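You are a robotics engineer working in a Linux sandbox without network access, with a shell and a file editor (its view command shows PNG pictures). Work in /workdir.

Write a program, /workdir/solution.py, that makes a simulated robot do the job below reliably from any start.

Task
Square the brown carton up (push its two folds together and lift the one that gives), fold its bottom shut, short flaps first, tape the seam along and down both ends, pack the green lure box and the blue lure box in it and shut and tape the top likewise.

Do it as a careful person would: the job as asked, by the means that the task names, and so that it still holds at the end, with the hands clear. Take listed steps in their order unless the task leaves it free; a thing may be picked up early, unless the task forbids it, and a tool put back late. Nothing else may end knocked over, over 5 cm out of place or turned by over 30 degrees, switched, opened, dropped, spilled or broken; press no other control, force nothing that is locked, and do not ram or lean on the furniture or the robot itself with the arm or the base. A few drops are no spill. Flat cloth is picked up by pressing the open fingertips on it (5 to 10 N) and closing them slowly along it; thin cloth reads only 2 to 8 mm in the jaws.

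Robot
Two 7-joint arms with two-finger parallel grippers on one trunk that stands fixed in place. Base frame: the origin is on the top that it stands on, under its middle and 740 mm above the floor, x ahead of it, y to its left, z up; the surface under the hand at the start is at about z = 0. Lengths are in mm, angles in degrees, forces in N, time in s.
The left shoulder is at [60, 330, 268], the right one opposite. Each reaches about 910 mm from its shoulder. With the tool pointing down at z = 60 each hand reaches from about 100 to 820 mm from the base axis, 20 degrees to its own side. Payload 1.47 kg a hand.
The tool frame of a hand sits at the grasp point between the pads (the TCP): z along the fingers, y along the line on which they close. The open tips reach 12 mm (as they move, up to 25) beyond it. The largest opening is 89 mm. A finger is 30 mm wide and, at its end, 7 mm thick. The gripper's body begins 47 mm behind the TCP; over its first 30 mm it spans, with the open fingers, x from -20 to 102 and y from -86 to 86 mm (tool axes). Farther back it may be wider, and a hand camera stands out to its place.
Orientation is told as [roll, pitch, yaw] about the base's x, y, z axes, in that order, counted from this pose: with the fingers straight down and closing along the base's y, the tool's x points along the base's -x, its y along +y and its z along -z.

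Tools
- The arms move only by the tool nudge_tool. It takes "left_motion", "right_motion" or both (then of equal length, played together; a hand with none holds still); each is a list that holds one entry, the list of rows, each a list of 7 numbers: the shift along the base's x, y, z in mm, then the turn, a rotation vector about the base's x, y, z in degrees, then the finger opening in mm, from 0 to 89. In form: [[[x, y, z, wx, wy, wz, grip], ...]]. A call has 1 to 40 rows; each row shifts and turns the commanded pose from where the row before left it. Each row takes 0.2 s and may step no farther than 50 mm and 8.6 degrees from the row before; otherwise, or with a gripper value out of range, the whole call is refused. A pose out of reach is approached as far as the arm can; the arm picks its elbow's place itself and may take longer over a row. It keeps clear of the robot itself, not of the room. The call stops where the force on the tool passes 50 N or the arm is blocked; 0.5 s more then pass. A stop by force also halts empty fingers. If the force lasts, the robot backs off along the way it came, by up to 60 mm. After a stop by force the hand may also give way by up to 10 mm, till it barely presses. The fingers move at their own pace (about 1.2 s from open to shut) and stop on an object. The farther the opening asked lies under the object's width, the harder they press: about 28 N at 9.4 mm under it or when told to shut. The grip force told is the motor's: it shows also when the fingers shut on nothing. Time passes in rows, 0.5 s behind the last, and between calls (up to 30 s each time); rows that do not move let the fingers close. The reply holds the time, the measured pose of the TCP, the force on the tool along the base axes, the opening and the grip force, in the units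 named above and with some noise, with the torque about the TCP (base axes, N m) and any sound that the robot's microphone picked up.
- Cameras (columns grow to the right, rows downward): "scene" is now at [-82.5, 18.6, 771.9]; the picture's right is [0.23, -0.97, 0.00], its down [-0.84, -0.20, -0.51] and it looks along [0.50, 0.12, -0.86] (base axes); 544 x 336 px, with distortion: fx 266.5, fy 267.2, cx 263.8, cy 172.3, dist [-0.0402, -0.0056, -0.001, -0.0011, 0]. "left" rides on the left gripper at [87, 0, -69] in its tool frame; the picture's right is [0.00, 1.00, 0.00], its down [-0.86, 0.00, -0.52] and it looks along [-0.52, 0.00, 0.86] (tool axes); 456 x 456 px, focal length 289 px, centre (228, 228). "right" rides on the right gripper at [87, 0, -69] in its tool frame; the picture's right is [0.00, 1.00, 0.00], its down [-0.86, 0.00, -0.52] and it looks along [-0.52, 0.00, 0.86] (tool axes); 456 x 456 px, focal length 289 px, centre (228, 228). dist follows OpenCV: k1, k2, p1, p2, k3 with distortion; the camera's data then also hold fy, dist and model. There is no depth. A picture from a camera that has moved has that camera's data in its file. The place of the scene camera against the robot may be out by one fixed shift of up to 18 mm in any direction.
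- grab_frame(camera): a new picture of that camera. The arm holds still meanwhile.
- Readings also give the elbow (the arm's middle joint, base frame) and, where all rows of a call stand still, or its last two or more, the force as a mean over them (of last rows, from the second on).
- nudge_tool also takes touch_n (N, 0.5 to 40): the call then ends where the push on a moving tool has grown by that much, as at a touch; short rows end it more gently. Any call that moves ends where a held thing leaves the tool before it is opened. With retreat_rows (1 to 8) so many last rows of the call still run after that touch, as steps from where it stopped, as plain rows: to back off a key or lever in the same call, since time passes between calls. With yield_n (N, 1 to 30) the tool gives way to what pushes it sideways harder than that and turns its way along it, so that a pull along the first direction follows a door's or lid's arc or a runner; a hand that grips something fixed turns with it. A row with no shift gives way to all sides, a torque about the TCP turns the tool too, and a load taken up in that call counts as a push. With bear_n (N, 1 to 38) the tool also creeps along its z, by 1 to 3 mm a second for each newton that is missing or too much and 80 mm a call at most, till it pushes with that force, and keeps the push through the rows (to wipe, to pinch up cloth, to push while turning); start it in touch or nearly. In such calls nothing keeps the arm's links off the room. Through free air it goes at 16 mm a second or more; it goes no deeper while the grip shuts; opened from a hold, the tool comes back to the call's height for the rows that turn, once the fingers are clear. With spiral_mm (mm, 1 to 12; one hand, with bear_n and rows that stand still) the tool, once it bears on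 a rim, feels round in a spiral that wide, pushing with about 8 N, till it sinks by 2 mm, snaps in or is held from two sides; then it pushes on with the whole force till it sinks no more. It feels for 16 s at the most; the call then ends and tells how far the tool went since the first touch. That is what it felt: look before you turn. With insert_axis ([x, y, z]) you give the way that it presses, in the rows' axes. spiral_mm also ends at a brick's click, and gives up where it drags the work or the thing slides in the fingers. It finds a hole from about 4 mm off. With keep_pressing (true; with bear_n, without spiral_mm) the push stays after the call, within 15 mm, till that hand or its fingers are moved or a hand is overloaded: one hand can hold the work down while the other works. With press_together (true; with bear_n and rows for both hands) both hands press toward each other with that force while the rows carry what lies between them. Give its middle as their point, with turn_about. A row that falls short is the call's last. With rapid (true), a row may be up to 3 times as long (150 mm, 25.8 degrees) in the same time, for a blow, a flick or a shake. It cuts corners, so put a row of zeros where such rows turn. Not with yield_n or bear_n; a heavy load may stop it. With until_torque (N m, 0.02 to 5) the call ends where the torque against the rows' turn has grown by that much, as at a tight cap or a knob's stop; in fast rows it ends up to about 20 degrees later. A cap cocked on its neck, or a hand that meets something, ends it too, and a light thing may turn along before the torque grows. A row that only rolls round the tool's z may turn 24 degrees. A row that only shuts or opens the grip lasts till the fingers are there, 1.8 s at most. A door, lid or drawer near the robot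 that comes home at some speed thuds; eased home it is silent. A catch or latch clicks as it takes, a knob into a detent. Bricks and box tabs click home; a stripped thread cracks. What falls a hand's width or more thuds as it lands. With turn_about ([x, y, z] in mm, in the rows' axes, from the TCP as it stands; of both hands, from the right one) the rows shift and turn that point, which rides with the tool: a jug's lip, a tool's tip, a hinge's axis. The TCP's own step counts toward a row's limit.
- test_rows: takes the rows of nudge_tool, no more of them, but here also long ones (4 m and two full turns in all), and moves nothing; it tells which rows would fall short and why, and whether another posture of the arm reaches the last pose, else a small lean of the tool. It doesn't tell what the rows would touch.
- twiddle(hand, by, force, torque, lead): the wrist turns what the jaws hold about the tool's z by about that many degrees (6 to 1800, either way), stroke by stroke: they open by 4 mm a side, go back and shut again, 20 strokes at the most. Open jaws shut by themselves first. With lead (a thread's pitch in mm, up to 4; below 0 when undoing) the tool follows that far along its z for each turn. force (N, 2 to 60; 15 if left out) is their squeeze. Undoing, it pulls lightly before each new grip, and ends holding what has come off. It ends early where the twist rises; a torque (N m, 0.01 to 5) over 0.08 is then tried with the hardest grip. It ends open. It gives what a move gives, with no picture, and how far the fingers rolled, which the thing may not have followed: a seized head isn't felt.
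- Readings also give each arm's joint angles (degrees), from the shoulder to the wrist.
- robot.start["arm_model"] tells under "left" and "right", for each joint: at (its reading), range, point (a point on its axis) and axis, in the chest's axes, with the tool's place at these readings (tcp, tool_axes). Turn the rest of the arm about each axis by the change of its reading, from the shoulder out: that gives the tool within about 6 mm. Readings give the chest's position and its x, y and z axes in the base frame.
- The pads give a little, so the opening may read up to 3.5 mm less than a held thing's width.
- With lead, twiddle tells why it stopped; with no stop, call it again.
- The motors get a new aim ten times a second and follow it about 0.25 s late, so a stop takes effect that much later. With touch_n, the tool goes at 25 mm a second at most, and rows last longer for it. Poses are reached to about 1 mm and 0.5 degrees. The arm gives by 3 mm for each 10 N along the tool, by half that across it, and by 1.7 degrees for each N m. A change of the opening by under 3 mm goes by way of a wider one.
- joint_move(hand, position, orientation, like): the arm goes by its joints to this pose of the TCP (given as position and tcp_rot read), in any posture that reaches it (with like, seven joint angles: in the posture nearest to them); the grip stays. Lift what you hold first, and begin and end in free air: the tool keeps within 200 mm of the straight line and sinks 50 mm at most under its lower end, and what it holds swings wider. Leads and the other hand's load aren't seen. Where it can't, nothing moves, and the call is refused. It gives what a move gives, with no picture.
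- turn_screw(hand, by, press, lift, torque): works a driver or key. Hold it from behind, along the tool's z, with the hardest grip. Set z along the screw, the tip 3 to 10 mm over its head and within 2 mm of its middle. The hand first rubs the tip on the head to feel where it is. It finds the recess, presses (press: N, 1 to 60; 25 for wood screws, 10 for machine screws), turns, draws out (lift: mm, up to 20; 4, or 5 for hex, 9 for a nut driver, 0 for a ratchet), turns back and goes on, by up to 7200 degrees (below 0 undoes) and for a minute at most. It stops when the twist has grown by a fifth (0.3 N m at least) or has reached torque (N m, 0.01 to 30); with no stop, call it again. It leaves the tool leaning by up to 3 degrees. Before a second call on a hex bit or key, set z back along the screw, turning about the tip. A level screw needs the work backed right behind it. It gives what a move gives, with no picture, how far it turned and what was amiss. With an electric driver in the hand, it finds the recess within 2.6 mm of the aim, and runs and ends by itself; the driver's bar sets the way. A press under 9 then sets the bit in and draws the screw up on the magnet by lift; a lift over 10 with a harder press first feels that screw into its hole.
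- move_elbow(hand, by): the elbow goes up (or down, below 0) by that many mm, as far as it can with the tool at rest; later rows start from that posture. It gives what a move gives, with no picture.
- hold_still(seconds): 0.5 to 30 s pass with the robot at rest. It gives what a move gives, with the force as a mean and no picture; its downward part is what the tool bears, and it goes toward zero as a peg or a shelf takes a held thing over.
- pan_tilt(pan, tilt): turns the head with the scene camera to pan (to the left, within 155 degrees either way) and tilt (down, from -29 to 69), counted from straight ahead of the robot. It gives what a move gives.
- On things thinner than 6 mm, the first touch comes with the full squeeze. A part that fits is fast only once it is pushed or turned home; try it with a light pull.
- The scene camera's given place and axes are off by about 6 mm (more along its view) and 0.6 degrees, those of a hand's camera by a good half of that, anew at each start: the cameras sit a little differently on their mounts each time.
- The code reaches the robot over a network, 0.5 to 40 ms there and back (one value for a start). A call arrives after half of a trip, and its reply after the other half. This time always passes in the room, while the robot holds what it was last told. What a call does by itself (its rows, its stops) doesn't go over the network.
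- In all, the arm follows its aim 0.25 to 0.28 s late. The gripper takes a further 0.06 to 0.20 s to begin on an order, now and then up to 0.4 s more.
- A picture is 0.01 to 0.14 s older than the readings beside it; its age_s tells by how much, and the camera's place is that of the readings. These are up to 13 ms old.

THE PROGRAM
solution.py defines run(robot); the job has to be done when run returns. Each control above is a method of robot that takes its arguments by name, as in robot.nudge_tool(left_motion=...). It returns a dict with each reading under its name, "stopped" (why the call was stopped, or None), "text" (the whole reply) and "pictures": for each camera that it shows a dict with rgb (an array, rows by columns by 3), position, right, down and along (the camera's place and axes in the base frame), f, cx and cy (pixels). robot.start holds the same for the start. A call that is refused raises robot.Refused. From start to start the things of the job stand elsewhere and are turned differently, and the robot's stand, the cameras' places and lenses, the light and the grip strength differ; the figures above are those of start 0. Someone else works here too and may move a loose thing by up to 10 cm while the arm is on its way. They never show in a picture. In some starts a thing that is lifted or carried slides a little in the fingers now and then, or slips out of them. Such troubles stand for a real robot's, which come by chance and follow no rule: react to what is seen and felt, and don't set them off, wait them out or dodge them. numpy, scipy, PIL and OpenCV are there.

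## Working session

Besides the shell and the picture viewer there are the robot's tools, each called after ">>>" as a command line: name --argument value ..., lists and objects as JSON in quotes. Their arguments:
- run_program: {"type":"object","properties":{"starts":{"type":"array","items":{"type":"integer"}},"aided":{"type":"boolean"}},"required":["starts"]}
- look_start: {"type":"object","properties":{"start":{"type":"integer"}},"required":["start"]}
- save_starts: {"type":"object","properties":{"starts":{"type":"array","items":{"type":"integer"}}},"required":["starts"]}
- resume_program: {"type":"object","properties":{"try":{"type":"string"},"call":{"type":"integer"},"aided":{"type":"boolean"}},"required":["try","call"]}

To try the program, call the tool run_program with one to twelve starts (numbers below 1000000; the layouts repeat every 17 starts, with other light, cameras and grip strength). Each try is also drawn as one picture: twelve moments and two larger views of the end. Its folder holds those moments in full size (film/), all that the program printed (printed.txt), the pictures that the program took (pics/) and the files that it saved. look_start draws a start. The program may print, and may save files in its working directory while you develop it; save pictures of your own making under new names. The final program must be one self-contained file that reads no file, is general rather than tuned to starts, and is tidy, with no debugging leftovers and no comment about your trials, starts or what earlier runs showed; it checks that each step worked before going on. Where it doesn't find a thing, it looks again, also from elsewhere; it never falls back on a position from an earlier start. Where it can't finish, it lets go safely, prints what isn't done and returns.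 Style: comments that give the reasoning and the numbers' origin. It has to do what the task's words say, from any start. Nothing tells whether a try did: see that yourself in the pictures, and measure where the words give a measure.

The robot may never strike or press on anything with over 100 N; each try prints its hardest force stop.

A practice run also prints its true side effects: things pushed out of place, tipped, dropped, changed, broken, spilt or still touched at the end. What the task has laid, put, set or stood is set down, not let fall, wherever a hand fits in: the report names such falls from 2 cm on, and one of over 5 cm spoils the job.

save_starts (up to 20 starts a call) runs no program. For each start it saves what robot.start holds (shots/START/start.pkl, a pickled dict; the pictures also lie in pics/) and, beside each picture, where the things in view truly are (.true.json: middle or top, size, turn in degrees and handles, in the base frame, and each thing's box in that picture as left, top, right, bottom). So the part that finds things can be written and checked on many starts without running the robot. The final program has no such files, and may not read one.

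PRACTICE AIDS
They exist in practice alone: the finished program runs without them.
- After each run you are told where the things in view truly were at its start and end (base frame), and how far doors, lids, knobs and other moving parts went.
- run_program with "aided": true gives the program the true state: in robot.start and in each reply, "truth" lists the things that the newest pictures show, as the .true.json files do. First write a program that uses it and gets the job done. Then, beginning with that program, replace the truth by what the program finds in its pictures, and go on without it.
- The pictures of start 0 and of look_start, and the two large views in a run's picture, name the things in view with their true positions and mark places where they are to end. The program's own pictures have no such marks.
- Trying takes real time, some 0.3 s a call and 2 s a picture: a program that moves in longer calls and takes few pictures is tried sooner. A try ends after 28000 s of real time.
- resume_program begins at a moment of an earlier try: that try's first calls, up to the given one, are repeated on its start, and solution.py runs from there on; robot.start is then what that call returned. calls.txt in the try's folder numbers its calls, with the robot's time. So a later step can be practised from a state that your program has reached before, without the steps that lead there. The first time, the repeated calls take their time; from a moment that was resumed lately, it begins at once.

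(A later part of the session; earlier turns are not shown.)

View /workdir/v/a.png

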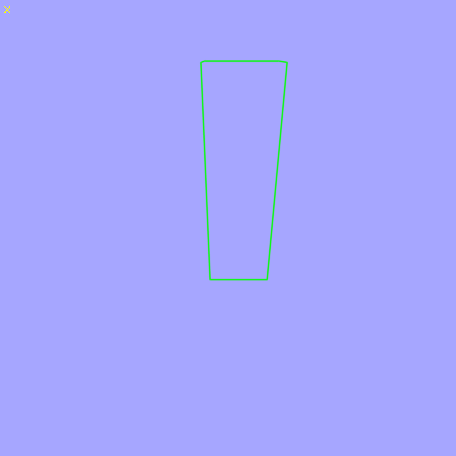

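```bash
cd /workdir; wc -l src/*.py; cat src/a_geom.py
```

```text
   240 src/a_geom.py
   324 src/b_arm.py
   549 src/c_eyes.py
   922 src/d_job.py
    18 src/e_run.py
  2053 total
"""Square up a flat carton, tape its bottom, pack two lure boxes and tape its top.

Lengths are in mm, angles in degrees and forces in N, all in the robot's base frame.
A pose is a pair (TCP, matrix whose columns are the tool's axes).
"""
import contextlib
import itertools
import re

import cv2
import numpy as np
from scipy.spatial.transform import Rotation

X, Y, Z = np.eye(3)
LEFT, RIGHT = HANDS = ('left', 'right')
SIDE = {LEFT: 1, RIGHT: -1}
OTHER = {LEFT: RIGHT, RIGHT: LEFT}
TOOL_DOWN = np.diag([-1., 1., -1.])       # the attitude that roll, pitch and yaw count from

# The carton, as measured with the hand cameras.
LONG, SHORT, CARD = 220., 150., 4.        # inside lengths of its walls; thickness of the card
FLAP = 76.                                # from a flap's crease to its edge
LONG_CREASE, SHORT_CREASE = 43.3, 39.3    # the flaps' creases, from the middle of the walls
HALF_OPEN = LONG_CREASE + FLAP            # height of that middle when it stands on open flaps
HALF_SHUT = LONG_CREASE + CARD / 2        # and when it stands on shut ones
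END = LONG / 2 + CARD                     # from the middle to the outside of an end wall
FLAT = LONG + SHORT                       # from fold to fold while it is flat
# How far the upper flaps (the short ones, the far one, the near one) are folded in at each stage.
OPEN, SHORT_IN, AJAR, SHUT = (0, 0, 0), (80, 0, 0), (87, 45, 45), (90, 90, 90)
LURE_BOX = np.array([165., 50., 32.])
LURES = ('green', 'blue')

# The tape gun lies on its side. Its axes: a from handle to roller, c up, b = c x a; the origin is
# on the bench under the middle of its outline.
ROLL_AT, ROLL_RADIUS, HUB_RADIUS, ROLL_TOP = np.array([37., 10., 0.]), 56., 38., 54.
KNOB_RADIUS = 14.                         # it stands 4 mm proud of the hub, over the centre of mass
ROLLER_AT, ROLLER_RADIUS = np.array([141., -50., 29.]), 12.5
HANDLE_AT, HANDLE_SIZE = np.array([-88., -17., 29.]), np.array([126., 22., 30.])
TAPE_RUN = np.array([[84., 40., 0.], [132., -42., 0.]])       # from the roll to the roller
GUN_PLATE = np.array([[-38., -30., 0.], [-38., 24., 0.], [70., 24., 0.], [150., -42., 0.], [143., -60., 0.]])
GUN_BALLS = [(141, -50, 29, 28), (100, -30, 29, 35), (34, 10, 29, 62), (-70, -17, 29, 20),
             (-110, -17, 29, 20), (-145, -17, 29, 20)]     # middles and radii that cover it
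GUN_GRASP = np.array([-51., -17., 31.5])  # as near to the roll as the fingers fit
# The fingers slant along the handle, so that the wrist is above the gun while taping. At 47 degrees
# the handle's end meets the palm, which keeps the gun's weight from turning it any farther.
GUN_SLANT = 45.5
GUN_END = np.array([-130., -17., 29.])    # pinched here, the handle's end swings past the palm
# How it can come to rest, as (slope, roll): on its plate, upside down, on roll and roller, on roll and
# handle; and roughly so on its back, or leaning on something.
RESTING = [(0, 0), (-4, 180), (48, -90), (-21, -90)]
LEANING = [(0, 90), (35, -45), (35, -135), (15, 0), (15, 180)]

# Places chosen so that both arms reach all that they must with room to spare.
SQUARING_FOLD = np.array([320., 105., 0.])    # the flat carton's left fold
DRAG_AT = 130.                                # from there to the fingers that slide it
WORK_PLACE = np.array([300., -35., 0.])       # the standing carton, its long side along y


class Trouble(Exception):
    """A step did not do what it should."""


def vec(*values):
    return np.array(values, float)


def unit(v):
    return np.asarray(v, float) / np.linalg.norm(v)


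def cos(angle):
    return np.cos(np.radians(angle))


def sin(angle):
    return np.sin(np.radians(angle))


def wrap(angle, period=360):
    return (angle + period / 2) % period - period / 2


def heading(yaw):
    return vec(cos(yaw), sin(yaw), 0)


def yaw_of(v):
    return np.degrees(np.arctan2(v[1], v[0]))


def level(point, z=0.):
    return vec(point[0], point[1], z)


def rot(axis, angle):
    return cv2.Rodrigues(unit(axis) * np.radians(angle))[0]


def turn_between(start, end):
    return Rotation.from_matrix(end @ start.T).as_rotvec(degrees=True)


def attitude(along, camera):
    """Tool axes with the fingers along one direction and the camera toward another."""
    z = unit(along)
    x = unit(camera - z * (camera @ z))
    return np.column_stack([x, np.cross(z, x), z])


def upright(camera, lean=0.):
    """Fingers down; the wrist leans toward the camera's side, or away from it when below 0."""
    return attitude(-Z * cos(lean) - camera * sin(lean), camera)


def looking_down(place, side):
    """The pose that puts the hand's camera at a place, looking straight down, on that side of the fingers."""
    axes = upright(side, -31.2)
    return place - axes @ vec(87, 0, -69), axes


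def gun_axes(forward):
    return np.column_stack([forward, np.cross(Z, forward), Z])


def gun_attitude(yaw, slope, roll):
    """The gun's axes with its nose sloping down, rolled about its handle."""
    return rot(Z, yaw) @ rot(Y, slope) @ rot(X, roll)


def gun_in_hand(slant, grasp):
    """The gun's origin and axes in the frame of the tool that holds it so."""
    axes = upright(X, -slant).T
    return -axes @ grasp, axes


def tip_length(opening):
    """How far the tips reach beyond the TCP: 12.2 when open, and they swing on 55 mm links."""
    return 12.2 + np.sqrt(55 ** 2 - (35.5 - (89 - opening) / 2) ** 2) - 42.


def on_tips(point, axes, opening=0.):
    """The pose that puts the fingertips' leading edge at a point below them. Tips are 30 wide."""
    edge = -15 * np.clip(axes[2, 0] / sin(3), -1, 1)
    return point - axes @ vec(edge, 0, tip_length(opening)), axes


def shifted(pose, by):
    return pose[0] + by, pose[1]


def backed_off(pose, distance):
    return shifted(pose, -pose[1][:, 2] * distance)


def swung(pose, pivot, turn):
    return pivot + turn @ (pose[0] - pivot), turn @ pose[1]


def steps_between(start, end, step, turn):
    shift, angle = np.linalg.norm(end[0] - start[0]), np.linalg.norm(turn_between(start[1], end[1]))
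    return max(1, int(np.ceil(max(shift / step, angle / turn) - 1e-6)))


def blend(start, end, count):
    """So many evenly spaced poses, the last of which is the end."""
    turn = np.radians(turn_between(start[1], end[1]))
    return [(start[0] + (end[0] - start[0]) * t, cv2.Rodrigues(turn * t)[0] @ start[1])
            for t in np.arange(1, count + 1) / count]


def block_distance(points, block):
    """Distance of points from a block (middle, axes, half sizes); below 0 inside it."""
    middle, axes, half = block
    beyond = np.abs((points - middle) @ axes) - half
    return np.linalg.norm(np.maximum(beyond, 0), axis=-1) + np.minimum(beyond.max(axis=-1), 0)


def block_corners(block):
    middle, axes, half = block
    return middle + (np.array(list(itertools.product((-1, 1), repeat=3))) * half) @ axes.T


def block_between(low, high):
    return (vec(*low) + high) / 2, np.eye(3), (vec(*high) - low) / 2


class Carton:
    """The standing carton: its middle on the bench, its long direction (to the left), its waist's height."""

    def __init__(self, middle, along, waist, skew=0., flaps=OPEN):
        self.middle, self.along, self.waist, self.skew, self.flaps = level(middle), unit(level(along)), waist, skew, flaps
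        self.ahead = np.cross(self.along, Z)
        self.across = rot(Z, -skew) @ self.ahead       # the way its end walls run
        self.top = waist + HALF_SHUT

    def in_place(self):
        return np.linalg.norm(self.middle - WORK_PLACE) < 25 and self.along @ Y > cos(8)

    def at(self, ahead, along, height):
        return self.middle + self.ahead * ahead + self.along * along + Z * height

    def block(self):
        top = self.top + FLAP * cos(min(self.flaps))
        return self.at(0, 0, top / 2), np.column_stack([self.ahead, self.along, Z]), vec(SHORT / 2 + CARD, END, top / 2)

    def on_flap(self, outward, axes, angle, radius, opening=0., aside=0.):
        """The pose in which the fingertips touch an upper flap from outside, folded in by an angle.

        radius counts from the crease to the tips' inner edge, which keeps its place on the card and so does
        not drag the carton. aside counts along the crease (to the left on a long flap, ahead on a short one)."""
        if abs(outward @ self.along) > .5:
            crease = self.at(aside, 0, self.waist + SHORT_CREASE) + outward * (LONG + CARD) / 2
        else:
            crease = self.at(0, aside, self.waist + LONG_CREASE) + outward * (SHORT + CARD) / 2
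        up, out = Z * cos(angle) - outward * sin(angle), Z * sin(angle) + outward * cos(angle)
        tips = np.array([axes @ vec(x, y * (7 + opening / 2), tip_length(opening)) for x in (-15, 15) for y in (-1, 1)])
        tcp = crease + up * radius - axes @ vec(-15 * np.sign(axes[:, 0] @ outward), 0, tip_length(opening))
        return tcp + out * (CARD / 2 - ((tcp + tips - crease) @ out).min()), axes


def lure_block(middle, along):
    return level(middle, max(middle[2], LURE_BOX[2] / 2)), np.column_stack([along, np.cross(Z, along), Z]), LURE_BOX / 2


def flat_block(fold, across):
    """The flat carton from the middle of its left fold and the direction from its right fold to that."""
    return (level(fold - across * FLAT / 2, 6), np.column_stack([np.cross(across, Z), across, Z]),
            vec(HALF_OPEN, FLAT / 2, 6))


def rim(block):
    """Points round a lying block's outline, 10 mm over the bench."""
    t = np.linspace(-1, 1, 13)
    square = np.vstack([np.column_stack([t, 0 * t + side, 0 * t]) for side in (-1, 1)])
    points = block[0] + (np.vstack([square, square[:, [1, 0, 2]]]) * block[2]) @ block[1].T
    return points * vec(1, 1, 0) + Z * 10


def gap_between(one, other):
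    return min(block_distance(rim(one), other).min(), block_distance(level(other[0], 10), one))
```

```bash
cd /workdir; cat src/b_arm.py
```

```text
# ---------------------------------------------------------------------------------------------
# Arms and room
# ---------------------------------------------------------------------------------------------

# What the arms keep out of, measured with the head camera and widened to hold wherever it stands.
SOCKS = [block_between((380, 250, 0), (500, 440, 60)), block_between((365, -900, 0), (500, -615, 62))]
ROOM = SOCKS + [block_between(*corners) for corners in (
    ((-900, -900, -200), (900, 900, 0)),        # the bench
    ((-900, -900, 0), (900, -685, 1200)),       # the wall on the right
    ((485, -900, 630), (900, 900, 665)),        # the shelf
    ((500, 30, 0), (900, 480, 70)),             # the baskets
    ((500, -900, 0), (900, -400, 125)),
    ((-100, -45, 0), (20, 45, 130)))]           # the foot of the head's mast
ROOM.append((vec(620, -170, 75), rot(Y, 36), vec(100, 270, 165)))     # the leaning leaflet
ROOM.append((vec(-58, 0, 400), rot(Y, -4), vec(36, 32, 420)))         # the head's mast

# Balls (link, share of its length, sideways offset, radius) that cover the upper arm and the forearm's two parts.
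# The robot's own guard keeps 20 mm farther off the shoulder than its housing reaches.
ARM_BALLS = np.array([[0, 0, -20, 70], [0, 0, 62, 74], [0, .4, 55, 62], [0, .5, 0, 52], [0, .75, 0, 52], [0, 1, 0, 52],
                      [1, 0, -76, 52], [1, .7, -58, 50], [1, 0, 0, 52], [1, 1, 0, 50],
                      [2, .3, 0, 45], [2, .5, -45, 32], [2, .75, -60, 30], [2, 1, -45, 42], [2, 1, 25, 45]])
# Balls (x, y, z in the tool's axes, radius) that cover the wrist, the gripper and its camera.
HAND_BALLS = np.array([[0, 0, -260, 48], [0, 0, -215, 48], [0, 0, -170, 48], [0, 0, -130, 48],
                       [0, 0, -90, 42], [0, 45, -75, 35], [0, -45, -75, 35], [85, 0, -80, 27],
                       [-40, 0, -105, 25]], float)
FINGER_BALLS = np.array([[0, 30, -5, 27], [0, -30, -5, 27]], float)
NO_LOAD = np.empty((0, 4))
# Joint angles that keep each arm out of the other's way and of the head camera's view of the work.
REST = {LEFT: vec(36, -58, -35, 133, -29, 98, 10), RIGHT: vec(15, -38, -30, 126, -17, 87, -8)}
LEAST_MARGIN = -3.     # the balls and blocks are all a little too large
HOLD_FORCE = 25.       # at a friction of 0.3, enough to hold the carton against the tape gun's push


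class Arm:
    """One arm's kinematics, for many postures (rows of seven angles) at once."""

    def __init__(self, model, chest, side):
        self.zero = np.radians(model['at'])
        self.low, self.high = np.array(model['range'], float).T
        self.axes = np.array([unit(axis) for axis in model['axis']])
        self.cross = np.array([np.cross(np.eye(3), axis) for axis in self.axes])
        points = np.vstack([model['point'], model['tcp']]) + chest
        self.base, self.links = points[0], np.diff(points, axis=0)
        u, _, v = np.linalg.svd(np.array(model['tool_axes'], float).T)
        self.tool = u @ v
        self.to_bend = -230 * np.sign(self.links[3] @ self.axes[4])     # the forearm is cranked
        straight = self.forward(np.zeros((1, 7)))[3][0]
        self.sideways = -side * np.sign(straight[1::2] @ straight[1])   # the left arm's angles are mirrored
        # Postures to search from: elbow up and forearm ahead.
        self.seeds = np.random.RandomState(0).uniform([-70, -50, -80, 70, -70, 30, -170],
                                                      [90, 40, 80, 160, 70, 110, 170], (48, 7))

    def forward(self, postures):
        """TCP, tool axes, and a point on each joint with its axis."""
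        angles = (np.radians(postures) - self.zero)[..., None, None]
        turns = np.eye(3) + np.sin(angles) * self.cross + (1 - np.cos(angles)) * (self.cross @ self.cross)
        for joint in range(1, 7):
            turns[:, joint] = turns[:, joint - 1] @ turns[:, joint]
        points = self.base + np.cumsum(np.einsum('nkij,kj->nki', turns, self.links), axis=1)
        joints = np.concatenate([np.broadcast_to(self.base, (len(points), 1, 3)), points[:, :6]], axis=1)
        return points[:, 6], turns[:, 6] @ self.tool, joints, np.einsum('nkij,kj->nki', turns, self.axes)

    def solve(self, pose, postures, rounds):
        """Least change of the postures that reaches a pose, as the arm's own control moves it."""
        for _ in range(rounds):
            tcp, tool, joints, axes = self.forward(postures)
            turn = Rotation.from_matrix(pose[1] @ tool.transpose(0, 2, 1)).as_rotvec()
            miss = np.hstack([pose[0] - tcp, 200 * turn])       # a radian counts as 200 mm
            error = np.linalg.norm(miss, axis=1)
            miss *= (80 / np.maximum(error, 80))[:, None]
            jacobian = np.concatenate([np.cross(axes, tcp[:, None] - joints), 200 * axes], axis=2)
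            damped = np.linalg.solve(jacobian.transpose(0, 2, 1) @ jacobian + 60 * np.eye(6), miss[..., None])
            postures = np.clip(postures + np.degrees(jacobian @ damped)[..., 0], self.low, self.high)
        return postures, error

    def balls(self, postures, extra=None):
        """Middles and radii of balls that cover the arm from the shoulder to the hand."""
        tcp, tool, joints, axes = self.forward(postures)
        bend = joints[:, 4] + axes[:, 4] * self.to_bend
        starts = np.stack([joints[:, 1], joints[:, 3], bend], axis=1)
        ends = np.stack([joints[:, 2], bend, joints[:, 4]], axis=1)
        link = ARM_BALLS[:, 0].astype(int)
        middles = (starts[:, link] + (ends - starts)[:, link] * ARM_BALLS[:, 1:2]
                   + (axes[:, 1::2] * self.sideways[:, None])[:, link] * ARM_BALLS[:, 2:3])
        hand = HAND_BALLS if extra is None else np.vstack([HAND_BALLS, extra])
        middles = np.concatenate([middles, tcp[:, None] + hand[:, :3] @ tool.transpose(0, 2, 1)], axis=1)
        return middles, np.r_[ARM_BALLS[:, 3], hand[:, 3]]

    def clearance(self, postures, blocks, balls=None, extra=None):
        """The least gap to some blocks and balls, to the robot's two pedestals and to its own shoulder."""
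        middles, radii = self.balls(postures, extra)
        gap = np.min([block_distance(middles, block) for block in blocks], axis=0)
        fore = np.count_nonzero(ARM_BALLS[:, 0] < 2) + 2        # only what lies beyond can meet its own arm
        for side, first in ((1, fore), (-1, 0)):
            nearest = np.clip(middles * Z, 0, 270) + level(self.base * vec(1, side, 1))
            gap[:, first:] = np.minimum(gap, np.linalg.norm(middles - nearest, axis=2) - 62)[:, first:]
        own = np.linalg.norm(middles[:, fore:, None] - middles[:, None, :3], axis=3) - 58
        gap[:, fore:] = np.minimum(gap[:, fore:], own.min(axis=2))
        gap[:, :2] = 999        # the shoulder only turns on the spot
        if balls is not None:
            away = np.linalg.norm(middles[:, :, None] - balls[0], axis=3) - balls[1]
            gap = np.minimum(gap, away.min(axis=2))
        return (gap - radii).min(axis=1)

    def postures_for(self, poses, present, balls=None, blocks=()):
        """Postures at the first pose from which the arm can run through the rest, and their margins."""
        starts, error = self.solve(poses[0], np.vstack([present, self.seeds]), 45)
        starts = starts[(error < .5) & (starts[:, 5] > -10) & (np.abs(starts[:, [2, 4]]) < 125).all(axis=1)]
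        postures, margin = starts, np.full(len(starts), 999.)
        path = [poses[0]] + [pose for a, b in zip(poses, poses[1:])
                             for pose in blend(a, b, steps_between(a, b, 35, 10))]
        for pose in path if len(starts) else ():
            before = postures
            postures, error = self.solve(pose, postures, 4)
            to_limit = np.minimum(postures - self.low, self.high - postures).min(axis=1)
            jump = np.abs(postures - before).max(axis=1)        # large near a singular posture
            # A degree to a joint's end counts as 3 mm of room.
            margin = np.min([margin, 3 * to_limit, 110 - 2.5 * jump, np.where(error < 2, 999, -999),
                             self.clearance(postures, ROOM + list(blocks), balls)], axis=0)
        return starts, margin

    def route_margin(self, start, ends, blocks, balls, extra):
        """Room along the joints' straight way to each end posture; its very ends count for less."""
        t = np.linspace(0, 1, 15)[1:]
        way = (start + (ends - start)[:, None] * t[:, None]).reshape(-1, 7)
        gap = self.clearance(way, blocks, balls, extra).reshape(len(ends), -1)
        here = self.clearance(start[None], blocks, balls, extra)
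        grace = np.maximum(20 - here, 0) * (1 - t) ** 2 + np.maximum(20 - gap[:, -1:], 0) * t ** 2
        # joint_move refuses ways that stray 200 mm from the straight line or sink by 50 mm.
        tcp = self.forward(way)[0].reshape(len(ends), -1, 3)
        first, last = self.forward(start[None])[0][0], tcp[:, -1:]
        line = last - first
        along = np.clip(((tcp - first) * line).sum(axis=2) / ((line ** 2).sum(axis=2) + 1e-6), 0, 1)
        stray = np.linalg.norm(tcp - first - along[..., None] * line, axis=2)
        sink = np.minimum(first[2], last[..., 2]) - tcp[..., 2]
        return np.min([gap + grace, 195 - stray, 3 * (48 - sink)], axis=0).min(axis=1)


def rows_through(poses, opening):
    return [[*map(float, b[0] - a[0]), *map(float, turn_between(a[1], b[1])), float(opening)]
            for a, b in zip(poses, poses[1:])]


class Rig:
    """The robot's controls, with the commanded poses kept and the replies checked."""

    def __init__(self, robot):
        self.robot, self.last = robot, dict(robot.start)
        chest = vec(*self.last['chest position'])
        self.arm = {hand: Arm(self.last['arm_model'][hand], chest, SIDE[hand]) for hand in HANDS}
        self.pose = {hand: self.measured(hand) for hand in HANDS}
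        self.opening = {hand: min(self.width(hand), 89.) for hand in HANDS}
        self.load = {hand: NO_LOAD for hand in HANDS}               # balls round what a hand holds
        self.things = {}                                            # blocks round what lies about
        self.sounds = []

    def measured(self, hand):
        turn = Rotation.from_euler('xyz', self.last[hand + '_tcp_rot'], degrees=True)
        return vec(*self.last[hand + '_position']), turn.as_matrix() @ TOOL_DOWN

    def force(self, hand):
        return vec(*self.last[hand + '_wrist_force'])

    def width(self, hand):
        return self.last[hand + '_width']

    def holds(self, hand):
        return self.opening[hand] == 0 and self.width(hand) > 1.5 and self.last[hand + '_grip_force'] > 5

    def posture(self, hand):
        return vec(*self.last[hand + '_joint angles'])

    def balls(self, hand):
        middles, radii = self.arm[hand].balls(self.posture(hand)[None], np.vstack([FINGER_BALLS, self.load[hand]]))
        return middles[0], radii

    def call(self, control, **arguments):
        reply = getattr(self.robot, control)(**arguments)
        self.last.update(reply)
        for heard in re.findall(r'^heard: (.*)$', reply['text'], re.M):
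            self.sounds += heard.split(', ')
        return reply

    def wait(self, seconds):
        self.call('hold_still', seconds=seconds)

    def move(self, paths, step=40., grip=None, settle=0, **options):
        """Run hands through equally long lists of poses. Tells whether a touch ended the move.

        grip gives new openings; settle adds rows at rest, over which the force is averaged."""
        self.opening.update(grip or {})
        ways = {hand: [self.pose[hand]] for hand in paths}
        for ends in zip(*paths.values()):
            count = max(steps_between(way[-1], end, step, 8.) for way, end in zip(ways.values(), ends))
            for way, end in zip(ways.values(), ends):
                way += blend(way[-1], end, count)
        ways = {hand: way[1:] + way[-1:] * settle for hand, way in ways.items()}
        while any(ways.values()):
            motions = {hand + '_motion': [rows_through([self.pose[hand]] + way[:40], self.opening[hand])]
                       for hand, way in ways.items()}
            reply = self.call('nudge_tool', **motions, **options)
            stop, short = reply['stopped'], 'out of reach' in reply['text']
            if not stop and not short:
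                self.pose.update({hand: way[:40][-1] for hand, way in ways.items()})
                ways = {hand: way[40:] for hand, way in ways.items()}
                continue
            self.pose.update({hand: self.measured(hand) for hand in (HANDS if stop else paths)})
            if stop and 'as was asked' in stop:
                return True
            slipped = re.search(r'row (\d+) \((left|right) hand\): the held thing left', stop or '')
            if slipped and not len(self.load[slipped[2]]):
                # A flap that slid out from between empty fingers is no loss: go on from that row.
                rest = {hand: way[min(int(slipped[1]), len(way) - 1):] for hand, way in ways.items()}
                return self.move(rest, step, **options)
            raise Trouble(stop or 'a pose is out of reach')
        self.check_loads()
        return False

    def check_loads(self):
        for hand in HANDS:
            if len(self.load[hand]) and not self.holds(hand):
                raise Trouble(f'what the {hand} hand held has slipped out')

    def go(self, hand, *poses, grip=None, **options):
        return self.move({hand: list(poses)}, grip=None if grip is None else {hand: grip}, **options)

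    def shift(self, hand, by, **options):
        return self.go(hand, shifted(self.pose[hand], by), **options)

    def set_grip(self, **openings):
        self.move({hand: [self.pose[hand]] for hand in openings}, grip=openings)

    def press(self, hand, direction, force, stiffness, most, free=np.zeros(3)):
        """Advance by small steps till the hand pushes with a force; free is what it reads in the air.

        Unlike a stop by touch, this leaves the other hand's push as it is. Tells the way gone."""
        gone = 0.
        for _ in range(20):
            missing = force + (self.force(hand) - free) @ direction
            if abs(missing) < 1 + .1 * force:
                return gone
            step = float(np.clip(missing / stiffness, -6, 6))
            gone += step
            if abs(gone) > most:
                break
            self.shift(hand, direction * step, step=3, settle=3)
        raise Trouble(f'the {hand} hand finds nothing firm to press on')

    def hold_down(self, hand, most):
        """Bear on the carton. The arm yields sideways as it does, at 2 N a mm; that push is taken out
        again, for it would use up the carton's friction on the bench."""
        self.press(hand, -Z, HOLD_FORCE, 3, most)
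        self.shift(hand, level(self.force(hand)) / 2, settle=2)

    def margin(self, hand, poses, blocks=()):
        """The best margin with which a hand could run through these poses."""
        return self.arm[hand].postures_for(poses, self.posture(hand), self.balls(OTHER[hand]), blocks)[1].max(initial=-999)

    def reaches(self, hand, poses):
        """The robot's own word on whether a hand can run through these poses from where it is."""
        rows = rows_through([self.pose[hand], *poses], self.opening[hand])
        return 'every row is in reach' in self.robot.test_rows(**{hand + '_motion': [rows]})['text']

    def travel(self, hand, poses, mind_other=True):
        """Go through free air to the first pose, in a posture that suits the others as well."""
        other = self.balls(OTHER[hand]) if mind_other else None
        ends, margins = self.arm[hand].postures_for(poses, self.posture(hand), other)
        if margins.max(initial=-999) < LEAST_MARGIN:
            raise Trouble(f'the {hand} hand cannot reach {np.round(poses[0][0])}')
        good = margins >= min(margins.max() - 8, 30)
        self.assume(hand, ends[good], margins[good])

    def travel_best(self, hand, ways, blocks):
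        """Travel to the start of the way that leaves most room, the earlier the better. Tells which that is."""
        margins = [min(self.margin(hand, way, blocks), 20) for way in ways]
        if max(margins, default=-999) < LEAST_MARGIN:
            raise Trouble(f'the {hand} hand has no room')
        self.travel(hand, ways[np.argmax(margins)])
        return np.argmax(margins)

    def rest(self, *hands):
        for hand in hands:
            if np.abs(self.posture(hand) - REST[hand]).max() > 6:
                self.assume(hand, REST[hand][None])

    def assume(self, hand, ends, margins=0):
        """Move by the joints, clear of everything, into the best of some postures."""
        arm, other = self.arm[hand], self.balls(OTHER[hand])
        blocks, extra = ROOM + list(self.things.values()), np.vstack([FINGER_BALLS, self.load[hand]])
        chance = np.random.RandomState(1)
        for refusals in range(8):
            start = self.posture(hand)
            rooms = arm.route_margin(start, ends, blocks, other, extra)
            pick = (3 * np.minimum(rooms, 25) + .5 * np.minimum(margins, 50) - .06 * np.abs(ends - start).sum(axis=1)).argmax()
            end, room = ends[pick], -999 if refusals % 2 else rooms[pick]
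            route = [end]
            if room < 12:
                # Go round by way of a posture between the two with the hand raised or drawn in.
                between = (start + end) / 2
                vias = between + chance.uniform(-1, 1, (150, 7)) * vec(35, 30, 30, 30, 30, 30, 40) * (1 + refusals / 6)
                vias = np.clip(vias, arm.low + 10, arm.high - 10)
                rooms = np.min([arm.clearance(vias, blocks, other, extra)] + [
                    arm.route_margin(posture, vias, blocks, other, extra) for posture in (start, end)], axis=0)
                pick = (np.minimum(rooms, 30) - .02 * np.abs(vias - between).sum(axis=1)).argmax()
                if rooms[pick] > room:
                    room, route = rooms[pick], [vias[pick], end]
            if room >= LEAST_MARGIN and all(self.joint_move(hand, posture) for posture in route):
                return
        raise Trouble(f'the {hand} hand has no free way')

    def joint_move(self, hand, posture):
        """Tells whether the robot's own guard let the arm go."""
        tcp, tool = [part[0] for part in self.arm[hand].forward(posture[None])[:2]]
        angles = Rotation.from_matrix(tool @ TOOL_DOWN.T).as_euler('xyz', degrees=True)
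        try:
            reply = self.call('joint_move', hand=hand, position=tcp.tolist(), orientation=angles.tolist(), like=posture.tolist())
        except self.robot.Refused:
            return False
        self.pose.update({each: self.measured(each) for each in (HANDS if reply['stopped'] else [hand])})
        if reply['stopped']:
            raise Trouble(reply['stopped'])
        self.check_loads()
        return True
```

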